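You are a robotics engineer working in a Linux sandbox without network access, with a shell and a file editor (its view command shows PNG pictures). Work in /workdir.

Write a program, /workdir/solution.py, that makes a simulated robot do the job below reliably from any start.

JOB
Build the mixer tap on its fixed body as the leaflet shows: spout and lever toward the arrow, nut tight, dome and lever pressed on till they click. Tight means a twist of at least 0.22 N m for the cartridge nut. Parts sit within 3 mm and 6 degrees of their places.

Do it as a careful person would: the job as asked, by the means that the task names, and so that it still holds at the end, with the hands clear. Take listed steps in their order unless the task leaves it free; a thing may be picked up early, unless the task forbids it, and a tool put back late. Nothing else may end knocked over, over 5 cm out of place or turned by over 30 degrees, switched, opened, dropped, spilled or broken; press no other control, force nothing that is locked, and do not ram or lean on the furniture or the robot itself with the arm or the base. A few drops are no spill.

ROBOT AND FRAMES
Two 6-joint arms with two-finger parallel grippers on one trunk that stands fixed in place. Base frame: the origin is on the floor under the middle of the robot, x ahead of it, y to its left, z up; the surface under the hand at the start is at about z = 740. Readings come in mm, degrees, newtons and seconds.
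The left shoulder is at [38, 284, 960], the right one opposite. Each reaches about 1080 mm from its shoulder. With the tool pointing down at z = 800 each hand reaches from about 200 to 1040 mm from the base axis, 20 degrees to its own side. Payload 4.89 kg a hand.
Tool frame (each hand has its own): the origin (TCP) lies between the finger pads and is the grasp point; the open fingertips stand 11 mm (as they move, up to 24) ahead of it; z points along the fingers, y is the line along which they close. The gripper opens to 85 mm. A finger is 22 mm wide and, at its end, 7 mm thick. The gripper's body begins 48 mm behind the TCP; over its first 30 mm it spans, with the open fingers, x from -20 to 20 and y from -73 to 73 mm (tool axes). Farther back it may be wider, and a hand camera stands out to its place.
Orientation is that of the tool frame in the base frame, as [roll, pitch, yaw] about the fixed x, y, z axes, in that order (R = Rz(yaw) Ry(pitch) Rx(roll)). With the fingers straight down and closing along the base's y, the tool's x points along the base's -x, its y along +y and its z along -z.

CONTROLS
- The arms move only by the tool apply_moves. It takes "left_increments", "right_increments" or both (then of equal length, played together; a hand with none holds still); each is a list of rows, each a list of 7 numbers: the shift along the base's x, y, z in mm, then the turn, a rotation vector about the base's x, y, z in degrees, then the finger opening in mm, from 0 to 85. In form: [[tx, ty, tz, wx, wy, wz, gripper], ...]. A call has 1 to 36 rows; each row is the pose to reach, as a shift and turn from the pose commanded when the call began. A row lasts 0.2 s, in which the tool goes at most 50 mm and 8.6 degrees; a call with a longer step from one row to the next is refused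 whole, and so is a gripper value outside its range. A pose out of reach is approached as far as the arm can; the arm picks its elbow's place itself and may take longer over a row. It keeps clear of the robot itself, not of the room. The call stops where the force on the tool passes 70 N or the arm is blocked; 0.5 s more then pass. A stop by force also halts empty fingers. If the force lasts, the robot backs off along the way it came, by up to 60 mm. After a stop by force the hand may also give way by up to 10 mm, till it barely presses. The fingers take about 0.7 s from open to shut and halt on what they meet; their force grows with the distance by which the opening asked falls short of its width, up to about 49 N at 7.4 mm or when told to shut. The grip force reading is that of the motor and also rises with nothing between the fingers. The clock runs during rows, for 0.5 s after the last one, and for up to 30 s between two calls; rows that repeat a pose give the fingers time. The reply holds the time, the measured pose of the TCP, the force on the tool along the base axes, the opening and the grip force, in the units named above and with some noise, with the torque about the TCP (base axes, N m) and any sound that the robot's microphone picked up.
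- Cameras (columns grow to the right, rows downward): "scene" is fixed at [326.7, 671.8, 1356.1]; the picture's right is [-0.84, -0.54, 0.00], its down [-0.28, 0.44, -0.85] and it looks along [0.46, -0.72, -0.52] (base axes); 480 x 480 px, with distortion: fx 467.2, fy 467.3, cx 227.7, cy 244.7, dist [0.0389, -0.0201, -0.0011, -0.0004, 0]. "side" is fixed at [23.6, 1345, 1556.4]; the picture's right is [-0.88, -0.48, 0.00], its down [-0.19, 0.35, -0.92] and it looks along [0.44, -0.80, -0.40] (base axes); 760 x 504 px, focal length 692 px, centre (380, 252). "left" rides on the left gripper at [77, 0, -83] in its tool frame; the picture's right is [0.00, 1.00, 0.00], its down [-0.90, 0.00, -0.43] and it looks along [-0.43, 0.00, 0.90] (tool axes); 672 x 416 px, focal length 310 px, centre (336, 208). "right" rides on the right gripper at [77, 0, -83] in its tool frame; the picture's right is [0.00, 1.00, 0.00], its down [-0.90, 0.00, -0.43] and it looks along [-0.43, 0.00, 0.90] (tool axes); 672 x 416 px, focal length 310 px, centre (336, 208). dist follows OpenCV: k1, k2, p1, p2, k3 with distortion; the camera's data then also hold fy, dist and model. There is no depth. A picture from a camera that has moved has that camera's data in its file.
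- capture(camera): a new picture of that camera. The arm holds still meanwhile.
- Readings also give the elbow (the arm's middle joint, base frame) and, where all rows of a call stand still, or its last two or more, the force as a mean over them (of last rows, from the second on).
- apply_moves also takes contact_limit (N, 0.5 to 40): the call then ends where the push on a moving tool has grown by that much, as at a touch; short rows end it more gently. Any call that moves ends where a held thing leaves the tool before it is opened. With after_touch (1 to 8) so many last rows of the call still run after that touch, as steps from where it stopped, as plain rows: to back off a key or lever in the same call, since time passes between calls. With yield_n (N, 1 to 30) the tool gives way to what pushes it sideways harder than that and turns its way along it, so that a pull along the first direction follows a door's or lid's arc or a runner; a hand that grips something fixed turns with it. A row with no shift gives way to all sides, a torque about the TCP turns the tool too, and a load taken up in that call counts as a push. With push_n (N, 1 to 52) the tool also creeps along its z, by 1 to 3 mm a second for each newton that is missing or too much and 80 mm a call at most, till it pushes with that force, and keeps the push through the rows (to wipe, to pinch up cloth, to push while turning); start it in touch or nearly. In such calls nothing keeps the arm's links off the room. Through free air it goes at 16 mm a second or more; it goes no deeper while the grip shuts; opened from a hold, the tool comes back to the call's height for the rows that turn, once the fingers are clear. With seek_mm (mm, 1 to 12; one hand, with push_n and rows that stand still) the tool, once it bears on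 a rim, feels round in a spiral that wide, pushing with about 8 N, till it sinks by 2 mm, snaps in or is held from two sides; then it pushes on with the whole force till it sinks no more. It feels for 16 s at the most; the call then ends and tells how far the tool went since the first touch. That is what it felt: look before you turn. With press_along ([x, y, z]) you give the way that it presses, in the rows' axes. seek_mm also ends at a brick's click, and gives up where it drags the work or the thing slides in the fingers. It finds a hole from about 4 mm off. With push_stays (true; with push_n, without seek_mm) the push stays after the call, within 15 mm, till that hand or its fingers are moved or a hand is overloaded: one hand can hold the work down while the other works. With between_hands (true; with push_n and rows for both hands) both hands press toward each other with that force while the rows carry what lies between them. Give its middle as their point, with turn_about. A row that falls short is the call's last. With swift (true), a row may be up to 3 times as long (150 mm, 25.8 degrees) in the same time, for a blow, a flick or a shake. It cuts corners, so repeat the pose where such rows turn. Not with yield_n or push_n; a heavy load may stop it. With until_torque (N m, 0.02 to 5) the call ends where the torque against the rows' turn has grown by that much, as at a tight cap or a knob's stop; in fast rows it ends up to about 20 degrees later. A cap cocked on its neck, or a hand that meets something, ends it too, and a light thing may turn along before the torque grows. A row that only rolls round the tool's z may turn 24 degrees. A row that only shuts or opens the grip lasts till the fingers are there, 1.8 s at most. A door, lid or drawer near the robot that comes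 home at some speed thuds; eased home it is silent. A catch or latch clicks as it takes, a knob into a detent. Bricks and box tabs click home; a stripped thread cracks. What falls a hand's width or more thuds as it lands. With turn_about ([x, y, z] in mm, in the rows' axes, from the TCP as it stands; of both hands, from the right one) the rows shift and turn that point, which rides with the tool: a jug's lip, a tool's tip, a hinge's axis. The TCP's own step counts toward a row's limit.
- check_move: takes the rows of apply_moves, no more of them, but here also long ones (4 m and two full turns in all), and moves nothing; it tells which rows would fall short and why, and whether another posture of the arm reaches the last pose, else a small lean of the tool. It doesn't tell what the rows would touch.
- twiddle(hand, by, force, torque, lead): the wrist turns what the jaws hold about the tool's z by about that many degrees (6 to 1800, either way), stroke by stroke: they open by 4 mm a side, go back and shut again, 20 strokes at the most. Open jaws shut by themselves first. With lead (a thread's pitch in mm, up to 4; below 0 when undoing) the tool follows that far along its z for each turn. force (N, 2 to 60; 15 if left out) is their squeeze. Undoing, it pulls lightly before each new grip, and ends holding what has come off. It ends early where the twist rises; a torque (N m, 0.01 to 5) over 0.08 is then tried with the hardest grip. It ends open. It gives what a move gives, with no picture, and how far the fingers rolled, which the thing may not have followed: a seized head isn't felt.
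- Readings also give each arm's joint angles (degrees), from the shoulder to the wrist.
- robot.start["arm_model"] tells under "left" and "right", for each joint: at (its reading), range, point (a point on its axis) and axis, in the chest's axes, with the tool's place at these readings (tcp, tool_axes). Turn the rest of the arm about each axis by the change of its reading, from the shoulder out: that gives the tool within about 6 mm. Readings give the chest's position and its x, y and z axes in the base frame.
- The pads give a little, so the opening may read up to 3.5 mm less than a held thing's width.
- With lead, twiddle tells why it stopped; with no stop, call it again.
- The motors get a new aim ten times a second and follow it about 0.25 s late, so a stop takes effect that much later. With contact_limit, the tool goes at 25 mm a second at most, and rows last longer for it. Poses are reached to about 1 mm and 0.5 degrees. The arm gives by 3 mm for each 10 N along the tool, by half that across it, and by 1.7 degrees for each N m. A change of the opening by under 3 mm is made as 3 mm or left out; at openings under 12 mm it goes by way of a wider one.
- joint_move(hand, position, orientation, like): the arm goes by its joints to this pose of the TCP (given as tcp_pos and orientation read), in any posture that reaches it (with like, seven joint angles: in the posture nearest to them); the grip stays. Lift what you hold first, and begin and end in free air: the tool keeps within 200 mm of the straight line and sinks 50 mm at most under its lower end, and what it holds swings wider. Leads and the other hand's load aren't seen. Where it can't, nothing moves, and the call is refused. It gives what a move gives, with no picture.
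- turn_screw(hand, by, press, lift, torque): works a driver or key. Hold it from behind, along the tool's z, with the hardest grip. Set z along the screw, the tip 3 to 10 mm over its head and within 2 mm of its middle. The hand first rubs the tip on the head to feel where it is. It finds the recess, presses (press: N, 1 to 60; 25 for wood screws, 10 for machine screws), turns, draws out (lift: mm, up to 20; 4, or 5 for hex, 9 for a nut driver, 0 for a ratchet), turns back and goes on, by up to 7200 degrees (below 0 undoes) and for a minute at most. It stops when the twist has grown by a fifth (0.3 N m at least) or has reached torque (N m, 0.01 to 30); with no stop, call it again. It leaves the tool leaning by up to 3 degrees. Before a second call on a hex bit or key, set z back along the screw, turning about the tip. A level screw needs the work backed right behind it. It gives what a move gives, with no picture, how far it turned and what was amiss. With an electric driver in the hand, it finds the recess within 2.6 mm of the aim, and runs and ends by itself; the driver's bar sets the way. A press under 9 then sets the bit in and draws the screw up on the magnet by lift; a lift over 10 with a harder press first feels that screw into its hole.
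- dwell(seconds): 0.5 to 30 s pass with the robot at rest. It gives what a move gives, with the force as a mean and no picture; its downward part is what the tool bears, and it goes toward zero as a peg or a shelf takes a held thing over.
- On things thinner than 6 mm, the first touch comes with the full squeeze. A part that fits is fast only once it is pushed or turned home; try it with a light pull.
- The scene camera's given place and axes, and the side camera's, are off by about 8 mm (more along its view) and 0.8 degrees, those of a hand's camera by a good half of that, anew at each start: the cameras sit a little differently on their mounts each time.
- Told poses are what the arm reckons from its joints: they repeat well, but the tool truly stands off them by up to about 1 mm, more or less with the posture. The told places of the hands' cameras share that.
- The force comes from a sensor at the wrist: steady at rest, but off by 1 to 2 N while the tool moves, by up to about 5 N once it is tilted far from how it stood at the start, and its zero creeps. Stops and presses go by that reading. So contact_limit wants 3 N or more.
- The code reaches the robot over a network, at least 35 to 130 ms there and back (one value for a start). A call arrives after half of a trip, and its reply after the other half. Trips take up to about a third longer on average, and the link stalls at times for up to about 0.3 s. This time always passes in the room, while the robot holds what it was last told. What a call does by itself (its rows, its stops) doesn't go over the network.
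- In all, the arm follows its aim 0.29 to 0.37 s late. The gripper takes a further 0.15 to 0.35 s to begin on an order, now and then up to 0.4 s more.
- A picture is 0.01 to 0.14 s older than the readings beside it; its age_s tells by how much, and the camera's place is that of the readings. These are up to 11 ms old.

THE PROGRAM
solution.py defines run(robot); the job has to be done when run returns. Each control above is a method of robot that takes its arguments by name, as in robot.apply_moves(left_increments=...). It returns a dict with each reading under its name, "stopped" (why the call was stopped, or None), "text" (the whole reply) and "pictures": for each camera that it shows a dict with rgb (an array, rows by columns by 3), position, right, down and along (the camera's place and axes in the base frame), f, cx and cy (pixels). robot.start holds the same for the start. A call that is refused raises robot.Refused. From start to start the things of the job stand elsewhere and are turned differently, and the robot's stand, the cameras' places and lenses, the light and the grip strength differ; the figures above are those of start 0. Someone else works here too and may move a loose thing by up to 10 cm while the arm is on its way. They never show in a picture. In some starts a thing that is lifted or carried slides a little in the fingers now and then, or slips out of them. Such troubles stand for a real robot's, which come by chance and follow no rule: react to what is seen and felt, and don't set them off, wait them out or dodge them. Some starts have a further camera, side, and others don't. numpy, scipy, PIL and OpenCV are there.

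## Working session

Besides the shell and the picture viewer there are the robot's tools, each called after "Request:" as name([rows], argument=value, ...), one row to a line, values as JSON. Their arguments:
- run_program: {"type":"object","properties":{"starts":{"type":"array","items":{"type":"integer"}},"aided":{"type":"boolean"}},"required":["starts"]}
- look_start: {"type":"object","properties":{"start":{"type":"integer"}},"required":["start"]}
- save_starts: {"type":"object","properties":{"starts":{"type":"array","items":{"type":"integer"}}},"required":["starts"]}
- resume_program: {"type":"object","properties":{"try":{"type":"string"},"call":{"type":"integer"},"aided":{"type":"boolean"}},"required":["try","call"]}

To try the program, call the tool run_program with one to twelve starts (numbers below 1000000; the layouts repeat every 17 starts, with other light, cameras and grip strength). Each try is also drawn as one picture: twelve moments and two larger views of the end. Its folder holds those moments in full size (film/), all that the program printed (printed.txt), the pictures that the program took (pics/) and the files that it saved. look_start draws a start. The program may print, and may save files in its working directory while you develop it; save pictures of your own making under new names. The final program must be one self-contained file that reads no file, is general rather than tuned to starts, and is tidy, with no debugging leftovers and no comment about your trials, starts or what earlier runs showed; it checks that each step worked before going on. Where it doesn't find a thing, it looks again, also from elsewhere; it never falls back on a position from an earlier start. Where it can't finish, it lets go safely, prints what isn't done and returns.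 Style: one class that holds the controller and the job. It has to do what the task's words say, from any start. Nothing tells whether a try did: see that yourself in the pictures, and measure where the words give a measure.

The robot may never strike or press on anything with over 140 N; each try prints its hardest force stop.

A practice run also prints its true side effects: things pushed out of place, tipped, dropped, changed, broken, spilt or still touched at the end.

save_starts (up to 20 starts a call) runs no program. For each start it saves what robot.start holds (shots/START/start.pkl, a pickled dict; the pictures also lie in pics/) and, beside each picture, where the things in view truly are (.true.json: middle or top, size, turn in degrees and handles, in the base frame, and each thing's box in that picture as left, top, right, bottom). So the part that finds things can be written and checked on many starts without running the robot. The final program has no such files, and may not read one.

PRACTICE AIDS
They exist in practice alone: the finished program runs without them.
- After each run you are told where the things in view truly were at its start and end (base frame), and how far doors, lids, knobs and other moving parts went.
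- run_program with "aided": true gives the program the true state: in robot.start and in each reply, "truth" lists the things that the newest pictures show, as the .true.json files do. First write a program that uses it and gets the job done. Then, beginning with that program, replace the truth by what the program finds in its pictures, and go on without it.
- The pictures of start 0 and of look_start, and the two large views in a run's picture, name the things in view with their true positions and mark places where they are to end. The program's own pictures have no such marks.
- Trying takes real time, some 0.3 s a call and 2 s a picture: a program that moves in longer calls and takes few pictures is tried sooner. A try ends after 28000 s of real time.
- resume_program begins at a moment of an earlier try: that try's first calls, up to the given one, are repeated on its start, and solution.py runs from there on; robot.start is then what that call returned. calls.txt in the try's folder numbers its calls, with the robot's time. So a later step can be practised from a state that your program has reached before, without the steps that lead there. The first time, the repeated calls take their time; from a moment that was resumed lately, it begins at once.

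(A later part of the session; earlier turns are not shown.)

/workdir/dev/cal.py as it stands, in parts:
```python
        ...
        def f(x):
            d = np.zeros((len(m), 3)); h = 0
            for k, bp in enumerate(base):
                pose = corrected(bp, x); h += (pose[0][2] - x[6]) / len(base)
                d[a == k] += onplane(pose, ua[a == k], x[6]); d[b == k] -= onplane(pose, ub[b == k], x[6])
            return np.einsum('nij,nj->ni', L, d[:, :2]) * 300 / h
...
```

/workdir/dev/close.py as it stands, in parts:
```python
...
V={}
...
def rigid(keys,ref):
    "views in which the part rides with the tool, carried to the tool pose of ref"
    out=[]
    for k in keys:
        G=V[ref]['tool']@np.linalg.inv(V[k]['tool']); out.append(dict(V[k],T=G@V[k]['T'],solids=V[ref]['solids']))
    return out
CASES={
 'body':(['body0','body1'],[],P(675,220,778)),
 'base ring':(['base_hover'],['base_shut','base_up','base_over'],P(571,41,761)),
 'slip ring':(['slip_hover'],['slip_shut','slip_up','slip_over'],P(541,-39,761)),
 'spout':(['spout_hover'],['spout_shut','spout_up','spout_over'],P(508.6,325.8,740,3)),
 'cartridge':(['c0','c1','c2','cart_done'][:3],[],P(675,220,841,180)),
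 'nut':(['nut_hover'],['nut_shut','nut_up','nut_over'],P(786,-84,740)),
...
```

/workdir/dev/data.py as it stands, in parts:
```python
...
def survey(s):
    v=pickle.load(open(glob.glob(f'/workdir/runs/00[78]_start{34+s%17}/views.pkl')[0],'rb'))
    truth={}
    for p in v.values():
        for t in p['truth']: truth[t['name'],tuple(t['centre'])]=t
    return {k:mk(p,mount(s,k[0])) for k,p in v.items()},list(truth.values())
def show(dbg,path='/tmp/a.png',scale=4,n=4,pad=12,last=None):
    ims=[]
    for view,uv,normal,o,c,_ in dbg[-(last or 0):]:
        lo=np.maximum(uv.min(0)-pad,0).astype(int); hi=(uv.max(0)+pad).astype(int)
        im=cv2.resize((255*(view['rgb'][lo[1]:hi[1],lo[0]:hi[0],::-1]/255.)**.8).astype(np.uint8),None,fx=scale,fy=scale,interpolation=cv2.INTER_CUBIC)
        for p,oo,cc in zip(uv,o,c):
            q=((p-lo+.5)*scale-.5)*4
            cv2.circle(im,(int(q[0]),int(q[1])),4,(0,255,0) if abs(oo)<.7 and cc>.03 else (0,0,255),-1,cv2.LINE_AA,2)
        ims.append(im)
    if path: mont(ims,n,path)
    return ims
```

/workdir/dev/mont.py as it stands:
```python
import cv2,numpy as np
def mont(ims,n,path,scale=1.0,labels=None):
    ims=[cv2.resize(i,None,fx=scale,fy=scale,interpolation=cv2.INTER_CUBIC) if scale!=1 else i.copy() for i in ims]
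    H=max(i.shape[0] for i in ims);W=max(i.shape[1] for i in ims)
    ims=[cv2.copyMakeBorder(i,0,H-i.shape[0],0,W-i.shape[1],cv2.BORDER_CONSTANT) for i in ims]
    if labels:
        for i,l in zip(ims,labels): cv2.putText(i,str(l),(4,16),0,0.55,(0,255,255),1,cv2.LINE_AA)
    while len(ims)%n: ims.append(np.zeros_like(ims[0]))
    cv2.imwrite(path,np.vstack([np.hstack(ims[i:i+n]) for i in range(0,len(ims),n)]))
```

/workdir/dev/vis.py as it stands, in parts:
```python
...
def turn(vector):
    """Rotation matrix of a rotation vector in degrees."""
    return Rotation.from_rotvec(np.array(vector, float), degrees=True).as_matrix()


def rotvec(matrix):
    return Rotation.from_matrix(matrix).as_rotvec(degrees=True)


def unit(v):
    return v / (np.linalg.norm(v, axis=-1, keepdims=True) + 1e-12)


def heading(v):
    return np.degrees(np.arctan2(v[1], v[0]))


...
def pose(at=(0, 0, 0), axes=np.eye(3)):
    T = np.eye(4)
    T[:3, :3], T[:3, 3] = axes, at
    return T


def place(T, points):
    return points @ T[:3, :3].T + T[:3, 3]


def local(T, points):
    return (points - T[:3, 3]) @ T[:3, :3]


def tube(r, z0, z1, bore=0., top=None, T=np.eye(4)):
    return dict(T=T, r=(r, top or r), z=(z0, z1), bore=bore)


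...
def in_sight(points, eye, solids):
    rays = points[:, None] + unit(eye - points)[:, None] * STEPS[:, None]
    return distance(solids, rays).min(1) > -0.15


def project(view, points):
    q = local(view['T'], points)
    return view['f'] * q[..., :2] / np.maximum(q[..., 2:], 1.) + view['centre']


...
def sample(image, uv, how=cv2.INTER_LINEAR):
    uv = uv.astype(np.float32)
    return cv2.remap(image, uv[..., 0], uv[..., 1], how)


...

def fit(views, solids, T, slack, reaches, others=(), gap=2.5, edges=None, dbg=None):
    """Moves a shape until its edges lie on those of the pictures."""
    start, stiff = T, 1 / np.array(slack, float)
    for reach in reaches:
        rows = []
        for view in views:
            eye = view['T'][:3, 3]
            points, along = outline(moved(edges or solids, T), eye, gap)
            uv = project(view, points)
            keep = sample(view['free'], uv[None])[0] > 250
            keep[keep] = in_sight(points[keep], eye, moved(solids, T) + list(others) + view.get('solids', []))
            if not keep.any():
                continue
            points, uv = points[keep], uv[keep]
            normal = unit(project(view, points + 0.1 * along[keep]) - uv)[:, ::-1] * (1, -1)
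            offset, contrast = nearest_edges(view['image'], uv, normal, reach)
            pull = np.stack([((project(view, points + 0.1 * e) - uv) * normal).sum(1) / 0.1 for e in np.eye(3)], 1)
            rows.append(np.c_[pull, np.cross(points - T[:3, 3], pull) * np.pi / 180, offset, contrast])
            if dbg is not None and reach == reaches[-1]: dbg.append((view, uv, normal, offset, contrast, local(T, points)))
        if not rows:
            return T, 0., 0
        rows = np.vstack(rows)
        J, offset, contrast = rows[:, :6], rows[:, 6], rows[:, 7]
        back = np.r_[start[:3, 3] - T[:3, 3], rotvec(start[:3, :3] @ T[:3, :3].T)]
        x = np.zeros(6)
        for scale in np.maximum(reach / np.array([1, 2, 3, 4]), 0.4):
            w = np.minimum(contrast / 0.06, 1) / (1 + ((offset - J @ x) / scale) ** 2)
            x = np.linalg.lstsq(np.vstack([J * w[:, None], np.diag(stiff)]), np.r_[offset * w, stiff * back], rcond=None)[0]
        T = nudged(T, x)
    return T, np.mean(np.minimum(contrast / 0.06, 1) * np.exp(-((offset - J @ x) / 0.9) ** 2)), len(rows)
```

```bash
cd /workdir/dev; python - <<'E'
import re
s=open('vis.py').read()
a=s.index('def tube('); b=s.index('def project(')
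new='''def lathe(outer, inner=(), T=np.eye(4), sides=0):
    """A turned solid from its outer and inner profile, each a rising list of (radius, height)."""
    return dict(T=T, outer=np.array(outer, float), inner=np.array(inner, float).reshape(-1, 2), sides=sides)


def box(low, high, T=np.eye(4)):
    low, high = np.array(low, float), np.array(high, float)
    return dict(T=T @ pose((low + high) / 2), half=np.abs(high - low) / 2)


def moved(solids, T):
    return [dict(s, T=T @ s['T']) for s in solids]


def distance(solids, points):
    """Rough distance from points to solids; negative inside."""
    best = np.full(points.shape[:-1], 1e3)
    for s in solids:
        p = local(s['T'], points)
        if 'half' in s:
            d = (np.abs(p) - s['half']).max(-1)
        else:
            r, z, outer, inner = np.hypot(p[..., 0], p[..., 1]), p[..., 2], s['outer'], s['inner']
            if s['sides']:
                half = np.pi / s['sides']
                r = r * np.cos(np.arctan2(p[..., 1], p[..., 0]) % (2 * half) - half) / np.cos(half)
            d = np.maximum(np.maximum(outer[0, 1] - z, z - outer[-1, 1]), r - np.interp(z, outer[:, 1], outer[:, 0]))
            if len(inner):
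                d = np.maximum(d, np.interp(z, inner[:, 1], inner[:, 0], left=-99, right=-99) - r)
        best = np.minimum(best, d)
    return best


def circle(r, z, n, phase=.5):
    a = (np.arange(n) + phase) * 2 * np.pi / n
    return np.stack([r * np.cos(a), r * np.sin(a), np.full(n, float(z))], 1)


def line(a, b, gap):
    a, b = np.array(a, float), np.array(b, float)
    n = max(1, int(np.linalg.norm(b - a) / gap))
    return a + (np.arange(n)[:, None] + .5) / n * (b - a), np.tile(unit(b - a), (n, 1))


def outline(solids, eye, gap):
    """Points and directions along the edges and silhouettes of solids as seen from eye."""
    found = []
    for s in solids:
        curves = []
        if 'half' in s:
            for k in range(3):
                for u, v in ((1, 1), (1, -1), (-1, 1), (-1, -1)):
                    curves.append(line(np.roll([-1, u, v], k) * s['half'], np.roll([1, u, v], k) * s['half'], gap))
        else:
            for r, z in np.vstack([s['outer'], s['inner']]):
                if s['sides']:
                    corners = circle(r, z, s['sides'], 0)
                    curves += [line(a, b, gap) for a, b in zip(corners, np.roll(corners, 1, 0))]
                else:
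                    points = circle(r, z, int(6.3 * r / gap) + 1)
                    curves.append((points, unit(np.cross(Z, points))))
            e = local(s['T'], eye)
            for (r0, z0), (r1, z1) in zip(s['outer'], s['outer'][1:]):
                r_eye = r0 + (r1 - r0) * (e[2] - z0) / (z1 - z0 + 1e-9)
                if z1 - z0 > gap and abs(r_eye) < np.hypot(*e[:2]) and not s['sides']:
                    for a in np.arctan2(e[1], e[0]) + np.array([-1, 1]) * np.arccos(r_eye / np.hypot(*e[:2])):
                        curves.append(line(*[(r * np.cos(a), r * np.sin(a), z) for r, z in ((r0, z0), (r1, z1))], gap))
        points, along = (np.vstack(c) for c in zip(*curves))
        found.append((place(s['T'], points), along @ s['T'][:3, :3].T))
    return [np.vstack(f) for f in zip(*found)]


def ray_clear(points, eye, solids, steps):
    """Whether the line of sight through each point is free at these steps toward the eye."""
    rays = points[:, None] + unit(eye - points)[:, None] * np.array(steps)[:, None]
    return distance(solids, rays).min(1) > -0.08

STEPS = np.cumsum(np.linspace(.4, 4., 56))

'''
s=s[:a]+new+s[b:]
s=s.replace("keep[keep] = in_sight(points[keep], eye, moved(solids, T) + list(others) + view.get('solids', []))","keep[keep] = ray_clear(points[keep], eye, moved(solids, T) + list(others) + view.get('solids', []), STEPS)")
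s=s.replace("offset, contrast])\n","offset, contrast, trust])\n")
s=s.replace("            pull = np.stack","            trust = np.where(ray_clear(points, eye, moved(solids, T), (-.4, -1)), 1, crease)\n            pull = np.stack")
s=s.replace("J, offset, contrast = rows[:, :6], rows[:, 6], rows[:, 7]","J, (offset, contrast, trust) = rows[:, :6], rows[:, 6:].T")
s=s.replace("w = np.minimum(contrast / 0.06, 1) / (1","w = trust * np.minimum(contrast / 0.06, 1) / (1")
s=s.replace("np.mean(np.minimum(contrast / 0.06, 1) * np.exp(-((offset - J @ x) / 0.9) ** 2))","np.average(np.minimum(contrast / 0.06, 1) * np.exp(-((offset - J @ x) / tol) ** 2), weights=trust)")
s=s.replace("edges=None, dbg=None","edges=None, dbg=None, crease=.35, tol=.9")
s=s.replace("contrast, local(T, points))","contrast, trust)")
open('vis.py','w').write(s)
s=open('data.py').read()
s=s.replace("for view,uv,normal,o,c,_ in","for view,uv,normal,o,c,tr in").replace("for p,oo,cc in zip(uv,o,c):","for p,oo,cc,t in zip(uv,o,c,tr):").replace("(0,255,0) if abs(oo)<.7 and cc>.03 else (0,0,255)","((0,255,0) if t==1 else (255,255,0)) if abs(oo)<.7 and cc>.03 else ((0,0,255) if t==1 else (255,0,255))")
open('data.py','w').write(s)
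E
cat > shapes.py <<'E'
from vis import *
def tip(width):
    return np.sqrt(57.5 ** 2 - (width / 2 - 5.7) ** 2) - 33.2
def fingers(width):
    t, out = tip(width), []
    for s in (1, -1):
        out.append(box((-11, s * width / 2, t - 37.5), (11, s * (width / 2 + 7), t)))
    return out
def rod(r, a, b):
    d = np.subtract(b, a)
    return lathe([(r, 0), (r, np.linalg.norm(d))], T=pose(a, turn(Y * np.degrees(np.arctan2(d[0], d[2])))))
def ring(r, bore, h, c, ci=None):
    ci = c if ci is None else ci
    return lathe([(r - c, 0), (r, c), (r, h - c), (r - c, h)], [(bore + ci, 0), (bore, ci), (bore, h - ci), (bore + ci, h)])
F = {
 'body': (lambda r, h1, rt, h2, r2, b: [lathe([(r, 0), (r, h1), (rt, h1 + .8), (rt, h2), (r2, 80)], [(b, 45), (b, 80)])], [21, 66, 20.3, 78.8, 19.5, 18]),
 'base ring': (lambda b, c, ci: [ring(28.5, b, 8, c, ci)], [21.5, .7, .7]),
 'slip ring': (lambda b, c, ci: [ring(26.5, b, 4, c, ci)], [21.5, .4, .4]),
 'spout': (lambda b, c, ci, h: [ring(26.5, b, h, c, ci), rod(11, (26, 0, 20), (165, 0, 79)), lathe([(13.5, 57), (13.5, 92)], T=pose((172, 0, 0)))], [21.5, .7, .7, 50]),
 'cartridge': (lambda r, h, rn, hn, l0, l1, lr, lw, c: [lathe([(r - c, 0), (r, c), (r, h), (rn, h), (rn, hn - 1), (rn - 1, hn)]), box((-4.5, -4.5, hn), (4.5, 4.5, 70)), box((17, -lw, l0), (lr, lw, l1))], [17.5, 38, 11, 51, 25, 35, 20.5, 2.5, .6]),
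 'nut': (lambda r, b, t, c: [lathe([(r - c, 0), (r, c), (r, 16 - c), (r - c, 16)], [(21, 0), (21, t), (b, t), (b, 16)], sides=12)], [24.2, 11.8, 12, .4]),
 'dome': (lambda r, h1, r2, h2, r3, b, t: [lathe([(r, 0), (r, h1), (r2, h2), (r3, 28)], [(25, 0), (25, t), (b, t), (b, 28)])], [28, 18, 26, 22, 14, 13, 21]),
 'lever': (lambda r, h1, r2, h2, w, z, a, th, d, dr: [lathe([(r, 0), (r, h1), (r2, h2)]), box((0, -w, -th), (92, w, 0), pose((19, 0, z), turn(-a * Y)))] + [lathe([(dr, h2), (dr, h2 + .1)], T=pose((0, s * d, 0))) for s in (1, -1)], [22, 20, 19, 24, 8, 25, 8.7, 6, 4, 2.7]),
}
import os, pickle
Q = pickle.load(open('/workdir/dev/q.pkl', 'rb')) if os.path.exists('/workdir/dev/q.pkl') else {}
SH = {k: f(*Q.get(k, q)) for k, (f, q) in F.items()}
E
cat > t_dim.py <<'E'
from close import *
import sys,time
for name in sys.argv[1:]:
    a,b,T=CASES[name]; views=[V[k] for k in a]+(rigid(b[1:],b[0]) if b else []); f,q=F[name]; q=np.array(Q.get(name,q),float); t0=time.time()
    T0=T; sl=[3,3,.3,.3,.3,2]
    T,s,n=fit(views,f(*q),T,sl,(5,3,2,1.5),gap=1.5)
    def sc(q,T):
        T,s,n=fit(views,f(*q),T,sl,(1.5,),gap=1.5,tol=.7); return s,T
    best,T=sc(q,T)
    for st in (.8,.4,.4,.2,.2,.1):
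        for i in range(len(q)):
            for sg in (1,-1):
                q2=q.copy(); q2[i]+=sg*st
                if q2[i]<0.05: continue
                s,T2=sc(q2,T)
                if s>best: best,q,T=s,q2,T2; break
    print(name,q,round(best,3),T[:3,3]-T0[:3,3],rotvec(T[:3,:3]@T0[:3,:3].T),round(time.time()-t0)); Q[name]=q
pickle.dump(Q,open('q.pkl','wb'))
E
python t_dim.py body 'base ring' 'slip ring' nut spout cartridge dome lever; python close.py spout cartridge dome lever
```

```text
body [20.9 67.9 21.  78.9 20.4 18.5] 0.668 [ 0.36 -0.34 -0.95] [-0.35  0.08 -0.07] 2
base ring [21.1  0.6  1. ] 0.675 [ 0.5  -1.23  0.82] [ 0.39 -0.57 -0.09] 2
slip ring [21.2  0.3  0.8] 0.58 [ 0.49  0.02 -0.15] [ 0.89 -0.31  0.02] 1
nut [25.1 12.1 12.8  0.5] 0.69 [ 1.75 -0.32 -2.17] [ 0.11 -0.27  5.62] 2
spout [21.7  0.7  1.1 49.5] 0.489 [-1.47 -0.6   1.49] [ 0.23  0.37 -0.01] 3
cartridge [17.4 38.3 11.  52.5 25.5 36.3 20.1  2.7  0.5] 0.677 [ 0.72 -0.73 -1.03] [-0.21 -0.08 -0.31] 5
dome [28.  17.4 26.2 23.6 13.  13.8 21. ] 0.492 [ 0.5  -0.32  0.99] [ 0.49 -0.09 -0.09] 3
lever [21.6 18.7 18.9 24.5  8.1 24.6  9.   7.8  4.6  1.9] 0.562 [-0.07 -0.81  0.67] [ 0.4  -0.22 -0.47] 5
spout [-1.49 -0.65  1.41] [-0.19  1.07 -0.22] 0.52 1713
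cartridge [ 0.73 -0.73 -1.02] [-0.2  -0.1  -0.31] 0.73 1079
dome [ 0.56 -0.33  0.97] [ 0.06 -0.37  0.  ] 0.55 1252
lever [-0.03 -0.81  0.62] [ 0.37 -0.22 -0.46] 0.62 976
```

View /tmp/a.png

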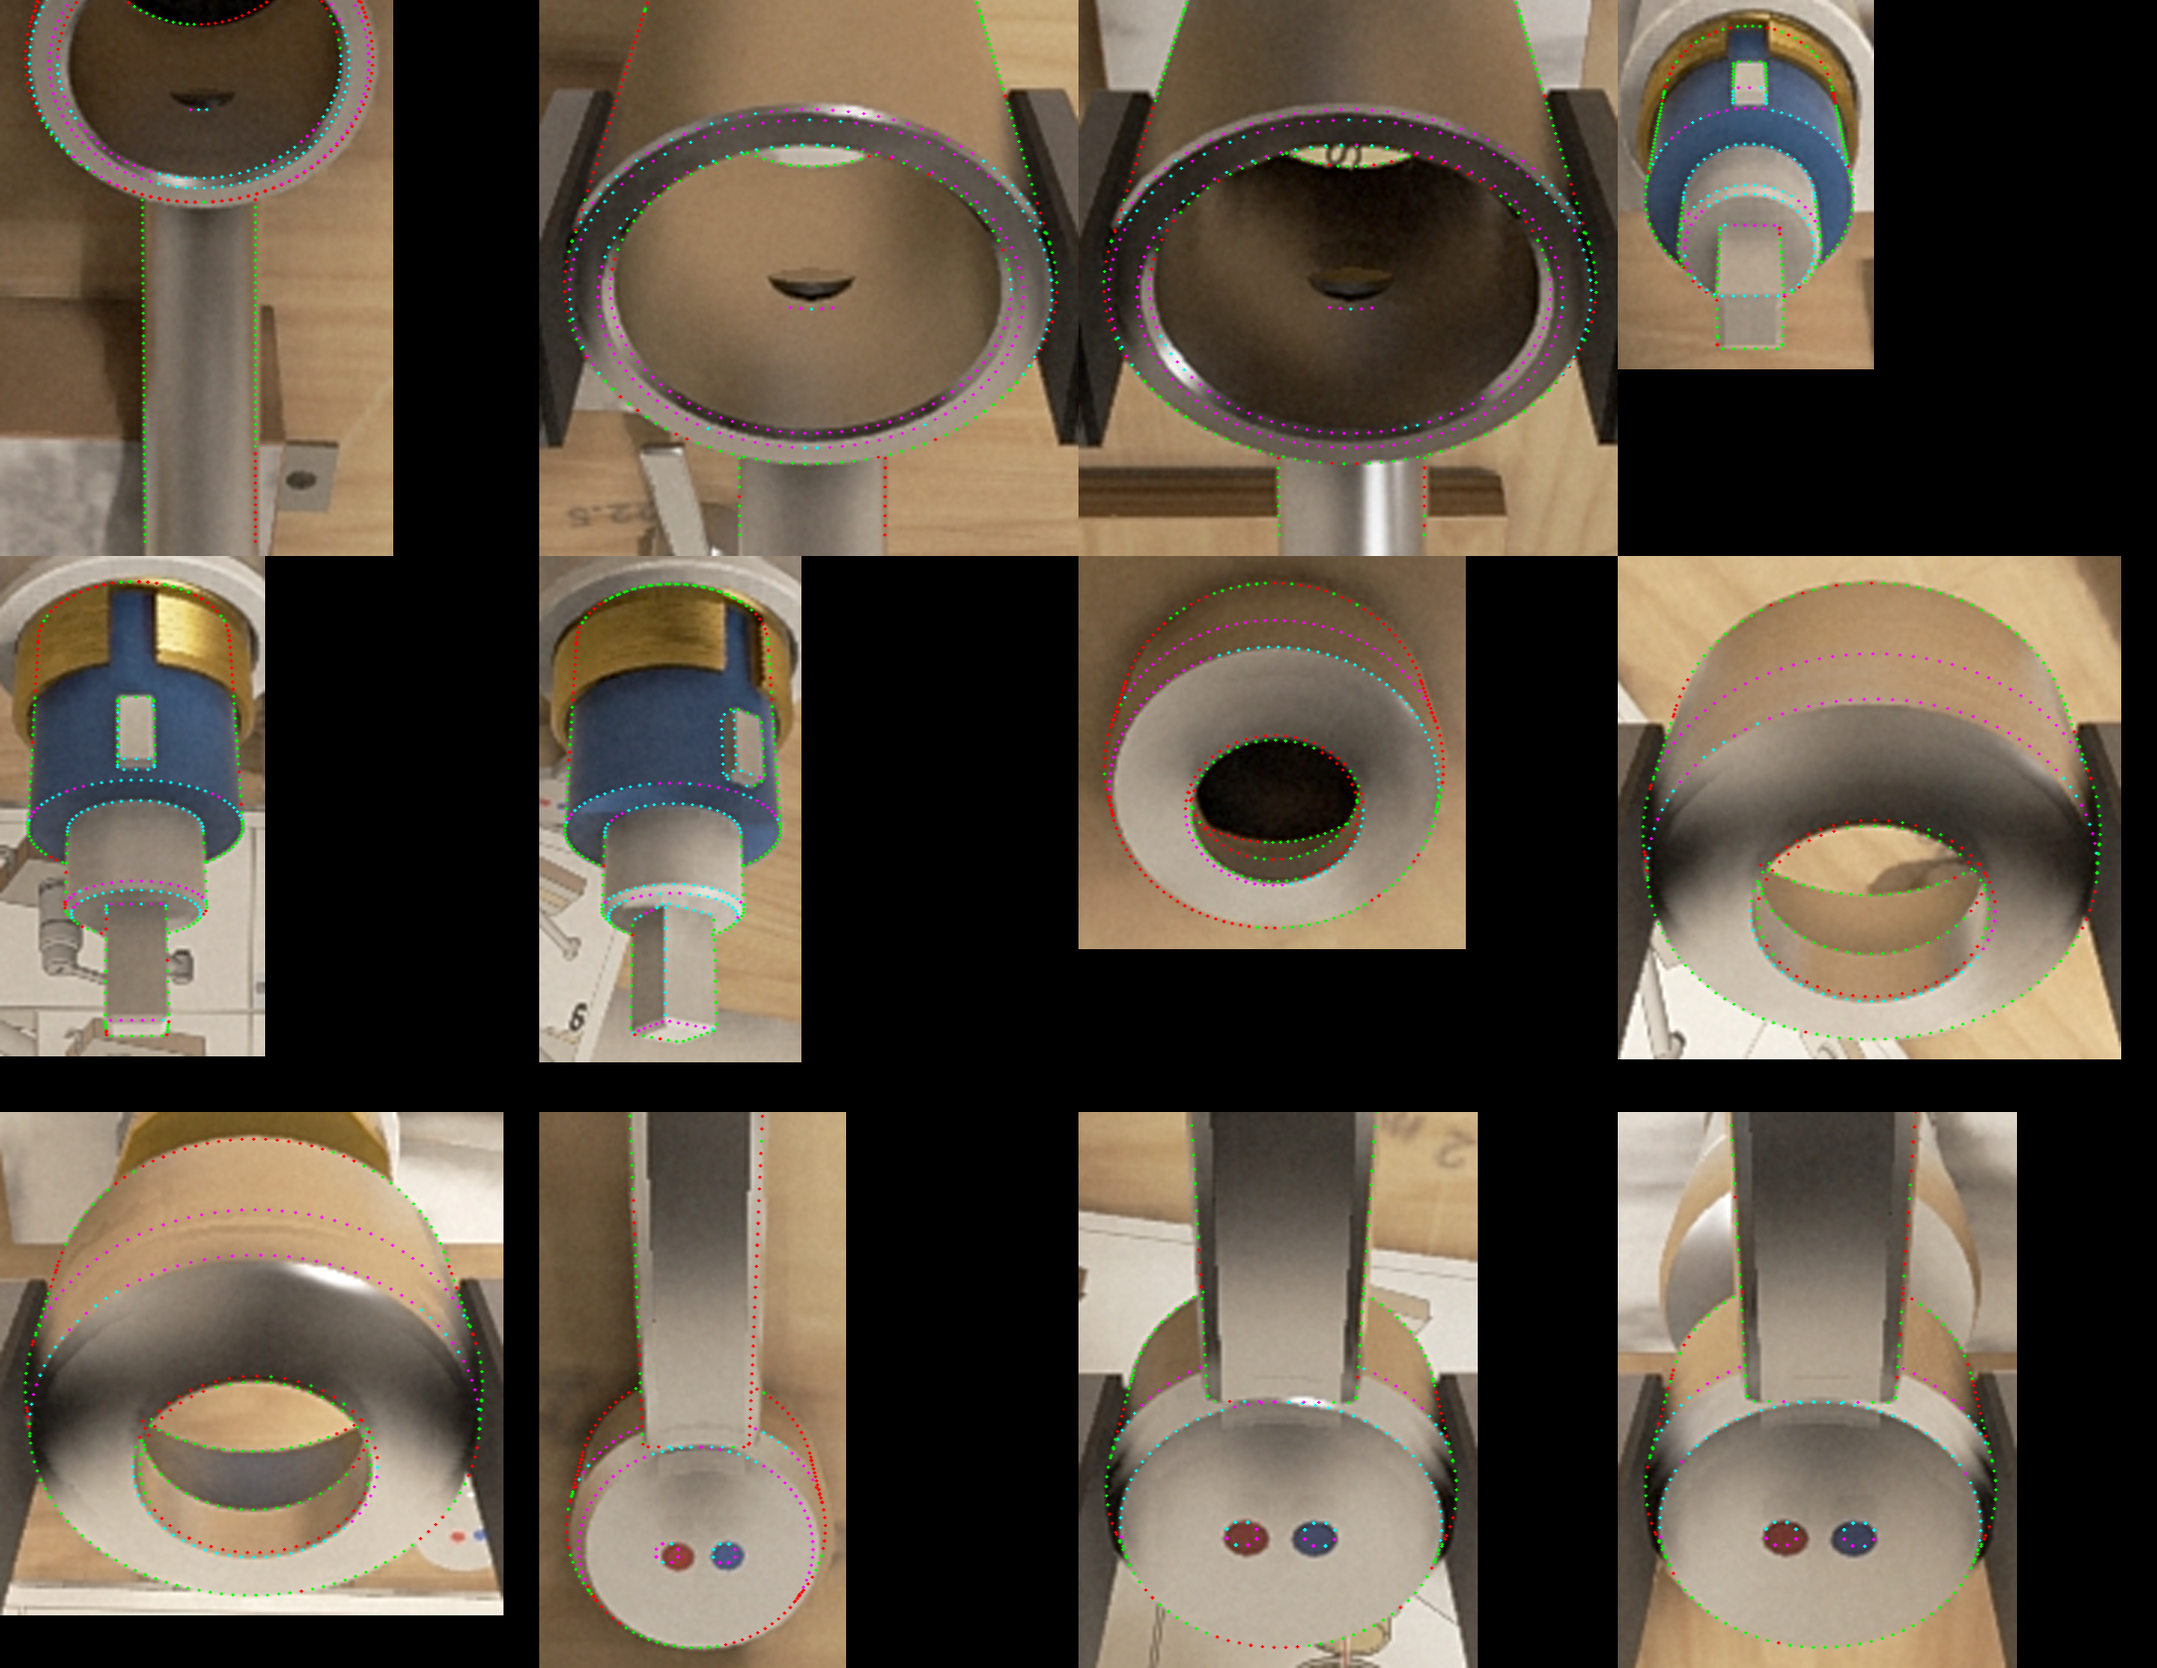

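```bash
cd /workdir/dev; cat > tr.py <<'E'
from data import *
NM={'base ring':'base ring','slip ring':'slip ring','swivel spout':'spout','tap cartridge':'cartridge','cartridge nut':'nut','dome cover':'dome','tap lever':'lever'}
def tpose(t):
    n=NM[t['name']]; c=np.array(t['centre']); yaw=t['yaw']
    if n=='spout':
        R=turn(Z*(yaw+180))@turn(Y*t['tilt']); return pose(c-R@[79.5,0,47],R)
    if n=='lever': R=turn(Z*(yaw+180)); return pose(c-R@[44,0,19.3],R)
    if n=='cartridge': R=turn(Z*(yaw-90)); return pose(c-R@[1.4,0,35],R)
    return pose(c-[0,0,t['size'][2]/2],turn(Z*yaw))
def truths(tr): return [(NM[t['name']],tpose(t)) for t in tr if t['name'] in NM]
E
cat > t_col.py <<'E'
from tr import *
from shapes import *
import collections
B=pickle.load(open('body.pkl','rb'))
def feat(v):
    im=np.log(cv2.GaussianBlur(v['rgb'].astype(np.float32),(0,0),.7)+4)
    f=np.stack([im[...,0]-im[...,2],im[...,1]-(im[...,0]+im[...,2])/2,im.mean(2)],-1); return f
PR={'base ring':circle(25,8,12),'slip ring':circle(24,4,12),'spout':circle(24,50,12),'cartridge':circle(14.5,38,8),'nut':circle(18,16,12),'dome':circle(19,25.5,12),'lever':circle(13,24,12)}
D=collections.defaultdict(list)
for s in range(17):
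    V,tr=survey(s)
    for h in 'LR':
        vs=[v for k,v in V.items() if k[0]==h]; Fs=[feat(v) for v in vs]
        med=np.median(np.vstack([f[10:240:4,100:570:4].reshape(-1,3) for f in Fs]),0)
        if s%3==0: print(s,h,med,np.std([np.median(f[10:240:4,100:570:4].reshape(-1,3),0) for f in Fs],0))
        for v,f in zip(vs,Fs):
            def add(n,P):
                uv=project(v,P)[None]; ok=sample(v['free'],uv)[0]>250
                if ok.all(): D[n].append(sample(f,uv)[0]-med)
            for n,T in truths(tr):
                add(n,place(T,PR[n]))
                if n=='spout': add('tube',place(T,line((50,0,40),(150,0,82),8)[0]))
                if n=='lever': add('handle',place(T,line((25,0,26),(105,0,38),8)[0]))
                if n in('nut','dome'): add('near',place(T,circle(33,20,12))); add('hole',place(T,circle(5,16 if n=='nut' else 26,4)))
                if n=='slip ring': add('restin',place(T,circle(15,4,12)))
            add('body',place(pose((*B[s][:2],0)),line((0,0,790),(0,0,850),8)[0]))
            add('block',place(pose((*B[s][:2],778)),line((-50,-55,0),(50,-55,0),8)[0]))
            add('label',place(pose((*B[s][:2],778)),line((16,50,0),(16,100,0),8)[0]))
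            add('red',place(pose((*B[s][:2],778)),circle(2,0,4)+[0,110,0]))
            D['wood'].append(f[10:240:30,100:570:30].reshape(-1,3)-med)
im=np.full((4*300,4*450,3),255,np.uint8)
for i,(n,d) in enumerate(D.items()):
    d=np.vstack(d); print(n.ljust(10),len(d),np.percentile(d[:,0],[10,50,90]),np.percentile(d[:,1],[10,50,90]),np.percentile(d[:,2],[10,50,90]))
E
python t_col.py
```

```text
0 L [0.43 0.07 4.93] [0.03 0.   0.13]
0 R [0.5  0.07 4.93] [0.02 0.01 0.06]
3 L [0.43 0.06 5.02] [0.05 0.   0.14]
3 R [0.49 0.07 4.98] [0.02 0.   0.03]
6 L [0.5  0.05 4.87] [0.02 0.01 0.11]
6 R [0.51 0.06 4.87] [0.01 0.01 0.06]
9 L [0.54 0.07 4.81] [0.02 0.01 0.11]
9 R [0.57 0.07 4.76] [0.01 0.01 0.06]
12 L [0.58 0.06 4.73] [0.01 0.01 0.13]
12 R [0.63 0.05 4.74] [0.01 0.01 0.05]
15 L [0.54 0.07 4.87] [0.03 0.01 0.13]
15 R [0.6  0.05 4.87] [0.01 0.   0.04]
tube       910 [-0.48 -0.36 -0.28] [-0.06 -0.05 -0.04] [-0.38 -0.06  0.51]
block      1032 [-0.44 -0.36 -0.3 ] [-0.06 -0.04 -0.03] [-0.3   0.01  0.35]
wood       34816 [-0.16  0.    0.09] [-0.03 -0.    0.02] [-0.52 -0.    0.21]
dome       924 [-0.39 -0.35 -0.29] [-0.06 -0.04 -0.03] [-0.3  -0.1   0.09]
hole       764 [-0.19  0.04  0.85] [-0.07 -0.01  0.16] [-2.58 -1.61 -0.74]
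body       602 [0.57 0.94 1.4 ] [0.2  0.32 0.42] [-1.68 -0.88 -0.46]
label      726 [-0.12 -0.06  0.04] [0.04 0.07 0.08] [-0.25  0.19  0.3 ]
red        544 [0.53 0.85 0.99] [-0.59 -0.54 -0.45] [-1.08 -0.56 -0.32]
spout      852 [-0.47 -0.34 -0.26] [-0.06 -0.05 -0.03] [-0.44 -0.09  0.48]
base ring  804 [-0.41 -0.35 -0.29] [-0.06 -0.04 -0.03] [-0.44 -0.18  0.06]
slip ring  1860 [-0.47 -0.43 -0.34] [-0.06 -0.04 -0.03] [0.11 0.4  0.49]
restin     2028 [-0.06  0.03  0.18] [-0.02  0.01  0.03] [-0.96 -0.3  -0.  ]
nut        1068 [0.57 0.67 0.78] [0.2  0.24 0.29] [-0.75 -0.54 -0.32]
near       1644 [-0.04  0.03  0.18] [-0.02 -0.    0.04] [-0.85 -0.27 -0.02]
lever      1020 [-0.38 -0.35 -0.3 ] [-0.05 -0.04 -0.03] [-0.37 -0.01  0.15]
handle     740 [-0.38 -0.35 -0.3 ] [-0.05 -0.04 -0.03] [-0.34  0.01  0.16]
cartridge  744 [-1.29 -1.01 -0.33] [-0.11 -0.07 -0.03] [-1.1  -0.52  0.14]
```

```bash
cd /workdir/dev; cat > t_peg.py <<'E'
from tr import *
ims=[];lab=[]
for s in range(17):
    V,tr=survey(s); pg=[t for t in tr if t['name']=='spout peg']; lf=[t for t in tr if 'leaflet' in t['name']]
    T=dict(truths(tr))
    print(s,[(t['centre'],t['yaw'],t['size']) for t in pg],[(t['centre'],t['yaw'],t['size'],t['tilt']) for t in lf],'sleeve',T['spout'][:3,3].round(),'hub',T['lever'][:2,3].round())
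    if s in (3,7,8,10,11,12,13,16):
        for k in ('L0','L5'):
            v=V[k]; u=project(v,T['spout'][:3,3]).astype(int); x0=np.clip(u[0]-130,0,412); y0=np.clip(u[1]-130,0,156)
            ims.append(v['rgb'][y0:y0+260,x0:x0+260,::-1]); lab.append(f'{s} {k}')
mont(ims,6,'/tmp/a.png',1.25,lab)
E
python t_peg.py
```

```text
0 [([810.0, 450.0, 775.0], -90.0, [90.0, 200.0, 70.0])] [([1119.0, 108.0, 873.0], -88.0, [420.0, 193.0, 265.0], 0)] sleeve [661. 283. 742.] hub [850. 304.]
1 [([710.0, 550.0, 775.0], -90.0, [90.0, 200.0, 70.0])] [([1022.0, 173.0, 873.0], -92.0, [420.0, 193.0, 265.0], 0)] sleeve [508. 326. 741.] hub [871. 295.]
2 [([760.0, 550.0, 775.0], -90.0, [90.0, 200.0, 70.0])] [([1076.0, 253.0, 873.0], -87.0, [420.0, 193.0, 265.0], 0)] sleeve [672. 411. 748.] hub [874. 390.]
3 [([810.0, 500.0, 775.0], -90.0, [90.0, 200.0, 70.0])] [([1121.0, 145.0, 873.0], -86.0, [420.0, 193.0, 265.0], 0)] sleeve [656. 245. 748.] hub [690. 359.]
4 [([760.0, 550.0, 775.0], -90.0, [90.0, 200.0, 70.0])] [([1087.0, 237.0, 873.0], -90.0, [420.0, 193.0, 265.0], 0)] sleeve [632. 465. 742.] hub [920. 276.]
5 [([760.0, 400.0, 775.0], -90.0, [90.0, 200.0, 70.0])] [([1078.0, 78.0, 873.0], -91.0, [420.0, 193.0, 265.0], 0)] sleeve [634. 307. 742.] hub [929. 255.]
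6 [([810.0, 400.0, 775.0], -90.0, [90.0, 200.0, 70.0])] [([1119.0, 21.0, 873.0], -93.0, [420.0, 193.0, 265.0], 0)] sleeve [784. 273. 748.] hub [936. 168.]
7 [([696.0, 451.0, 775.0], -107.0, [90.0, 200.0, 70.0])] [([1073.0, 106.0, 873.0], -92.0, [420.0, 193.0, 265.0], 0)] sleeve [557. 433. 748.] hub [884. 281.]
8 [([760.0, 450.0, 775.0], -90.0, [90.0, 200.0, 70.0])] [([1083.0, 147.0, 873.0], -90.0, [420.0, 193.0, 265.0], 0)] sleeve [734. 289. 748.] hub [856. 204.]
9 [([760.0, 500.0, 775.0], -90.0, [90.0, 200.0, 70.0])] [([979.0, 45.0, 873.0], -95.0, [420.0, 193.0, 265.0], 0)] sleeve [595. 255. 748.] hub [914. 313.]
10 [([688.0, 580.0, 775.0], -109.0, [90.0, 200.0, 70.0])] [([1008.0, 203.0, 873.0], -90.0, [420.0, 193.0, 265.0], 0)] sleeve [713. 702. 745.] hub [766. 446.]
11 [([688.0, 389.0, 775.0], -70.0, [90.0, 200.0, 70.0])] [([1100.0, 3.0, 873.0], -89.0, [420.0, 193.0, 265.0], 0)] sleeve [682. 278. 748.] hub [931. 355.]
12 [([690.0, 463.0, 775.0], -113.0, [90.0, 200.0, 70.0])] [([1017.0, 229.0, 873.0], -87.0, [420.0, 193.0, 265.0], 0)] sleeve [694. 589. 745.] hub [797. 201.]
13 [([823.0, 582.0, 775.0], -107.0, [90.0, 200.0, 70.0])] [([1071.0, 187.0, 873.0], -93.0, [420.0, 193.0, 265.0], 0)] sleeve [769. 599. 760.] hub [784. 441.]
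14 [([833.0, 495.0, 775.0], -93.0, [90.0, 200.0, 70.0])] [([1136.0, 102.0, 873.0], -90.0, [420.0, 193.0, 265.0], 0)] sleeve [777. 499. 760.] hub [820. 319.]
15 [([779.0, 577.0, 775.0], -95.0, [90.0, 200.0, 70.0])] [([1101.0, 288.0, 873.0], -94.0, [420.0, 193.0, 265.0], 0)] sleeve [723. 582. 760.] hub [786. 453.]
16 [([875.0, 570.0, 775.0], -86.0, [90.0, 200.0, 70.0])] [([1071.0, 279.0, 873.0], -90.0, [420.0, 193.0, 265.0], 0)] sleeve [786. 662. 760.] hub [916. 394.]
```

View /tmp/a.png

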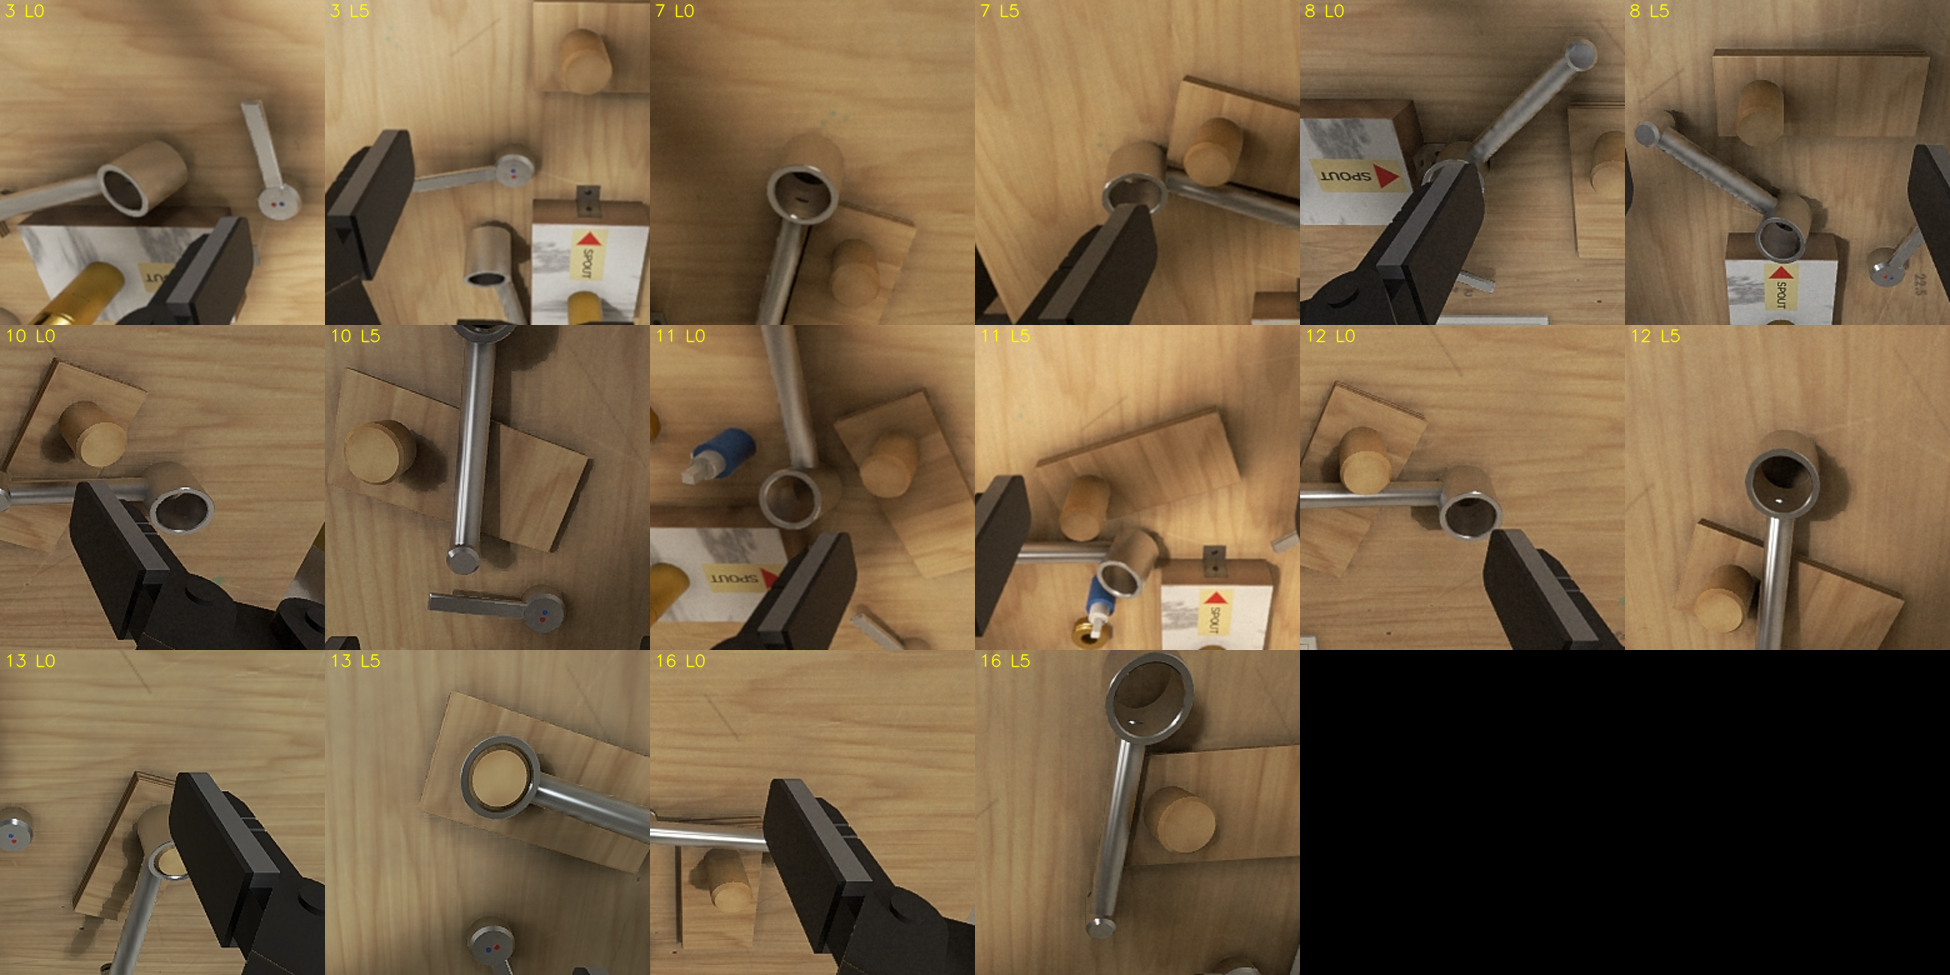

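```bash
cd /workdir/dev; cat > t_skew.py <<'E'
from close import *
for k,v in list(V.items())[::3]:
    print(k.ljust(14),v['tcp'][:3,3],v['tcp'][:3,3]-v['tool'][:3,3],rotvec(v['tcp'][:3,:3]@v['tool'][:3,:3].T),round(heading(v['tool'][:3,1])-90))
p=pickle.load(open('../runs/009_start35/views.pkl','rb'))['body0']; print({k:x for k,x in p.items() if k not in('rgb','truth','tcp')})
E
python t_skew.py; python -c "
import pickle,pprint
d=pickle.load(open('/workdir/shots/0/start.pkl','rb')); print(d['arm_model']); print([k for k in d])"
```

```text
body0          [675.1 220.2 930. ] [0.01 0.47 0.59] [-0.02 -0.02  0.08] 69
base_down      [570.6  40.6 777.6] [-0.33  0.72  0.13] [ 0.02 -0.01  0.07] 69
base_over      [675.  219.7 877.7] [-0.19  0.51  0.14] [-0.05 -0.07  0.08] 69
slip_hover     [541.7 -38.6 822.6] [-0.2   0.54  0.06] [-0.02  0.02  0.02] 69
slip_up        [540.8 -38.9 919.8] [-0.07  0.52  0.29] [-0.01  0.    0.03] 69
slip_done      [675.1 220.5 930.1] [-0.34  0.38  0.44] [ 0.   -0.08  0.03] 69
spout_shut     [508.5 326.  782. ] [-0.33  0.72  0.61] [-0.05 -0.04  0.05] 3
spout_in       [675.3 219.9 831.8] [-0.35  0.56  0.39] [-0.01 -0.07  0.05] 90
slip2_down     [ 511.2 -118.1  777.6] [-0.31  0.71  0.25] [-0.01 -0.    0.08] 69
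slip2_over     [674.1 219.4 879.2] [-0.43  0.68  0.22] [ 0.01 -0.09  0.08] 69
cart_hover     [692.8  63.9 862.6] [-0.39  0.11  0.16] [ 0.01 -0.01  0.06] 72
cart_up        [692.9  63.9 960.1] [-0.59  0.6   0.45] [ 0.01 -0.02  0.04] 72
cart_done      [675.9 220.4 948.3] [-0.01  0.6   0.3 ] [-0.1  -0.08  0.07] -90
c2             [656.6 207.3 922.5] [-0.5   1.02  0.21] [ 0.01 -0.06  0.03] 35
nut_down       [785.3 -83.8 763.8] [0.01 0.72 0.25] [-0.06 -0.05  0.08] 6
nut_over       [674.7 219.4 886.2] [-0.24  0.83  0.47] [-0.02 -0.1   0.05] 0
tw1            [674.4 219.8 874.7] [-0.36  1.01  0.14] [-0.02 -0.11  0.09] -2
dome_down      [793.1  88.8 764.3] [-0.2   0.55  0.26] [-0.01 -0.11  0.11] 60
dome_over      [675.1 220.1 918.1] [-0.27  0.72  0.53] [-0.05 -0.12  0.02] 0
dome_done      [672.9 220.4 932.3] [-0.41  0.7   0.66] [-0.1  -0.07  0.03] 0
lever_shut     [870.9 294.6 766.3] [-0.27  0.89  0.29] [-0.02 -0.05  0.03] 6
lever_in       [675.1 219.9 902.4] [-0.2   0.74  0.53] [-0.05 -0.06  0.03] -90
{'position': array([ 647.3,  147.9, 1012.4]), 'right': array([-0.93,  0.36, -0.  ]), 'down': array([0.32, 0.84, 0.43]), 'along': array([ 0.16,  0.4 , -0.9 ]), 'f': 310.2, 'cx': 336.0, 'cy': 208.0, 'age_s': 0.05, 'w': 85.1}
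{'left': {'at': [9.25, 15.77, 0.0, 86.97, 102.76, 90.01, 9.21], 'range': [[-170.0, 170.0], [-95.0, 112.0], [0.0, 0.0], [2.0, 164.0], [-66.0, 273.0], [-170.0, 170.0], [-175.0, 175.0]], 'point': [[60.0, 420.0, 0.0], [37.8, 283.8, 0.0], [37.8, 283.8, 0.0], [172.9, 394.5, 409.0], [550.3, 333.1, 322.6], [529.8, 207.7, 322.6], [628.6, 191.7, 222.6]], 'axis': [[0.0, 0.0, -1.0], [0.1607, 0.987, 0.0], [0.0, 0.0, 0.0], [0.1607, 0.987, 0.0], [-0.1607, -0.987, 0.0], [0.987, -0.1607, 0.0004], [-0.0004, -0.0002, 1.0]], 'slides': [False, False, False, False, False, False, False], 'tcp': [628.6, 191.7, 80.6], 'tool_axes': [[-1.0, 0.0007, -0.0004], [0.0007, 1.0, 0.0002], [0.0004, 0.0002, -1.0]]}, 'right': {'at': [6.83, 5.91, 0.0, 98.5, 104.5, 90.18, 6.84], 'range': [[-170.0, 170.0], [-95.0, 112.0], [0.0, 0.0], [2.0, 164.0], [-66.0, 273.0], [-170.0, 170.0], [-175.0, 175.0]], 'point': [[60.0, -420.0, 0.0], [43.6, -283.0, 0.0], [43.6, -283.0, 0.0], [102.6, -407.8, 422.7], [479.6, -362.7, 325.2], [464.5, -236.6, 325.2], [564.0, -225.0, 225.3]], 'axis': [[0.0, 0.0, 1.0], [-0.1189, 0.9929, 0.0], [0.0, 0.0, 0.0], [-0.1189, 0.9929, 0.0], [0.1189, -0.9929, 0.0], [-0.9929, -0.1189, -0.0014], [0.0018, -0.003, -1.0]], 'slides': [False, False, False, False, False, False, False], 'tcp': [564.2, -225.5, 83.3], 'tool_axes': [[-1.0, 0.0002, -0.0018], [0.0002, 1.0, -0.003], [0.0018, -0.003, -1.0]]}}
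['stopped', 'text', 'time_s', 'left_tcp_pos', 'left_orientation', 'left_force', 'left_wrist_torque', 'left_gripper_width', 'left_grasp_force', 'left_joint angles', 'left_elbow', 'right_tcp_pos', 'right_orientation', 'right_force', 'right_wrist_torque', 'right_gripper_width', 'right_grasp_force', 'right_joint angles', 'right_elbow', 'chest position', 'chest axes', 'pictures', 'arm_model']
```

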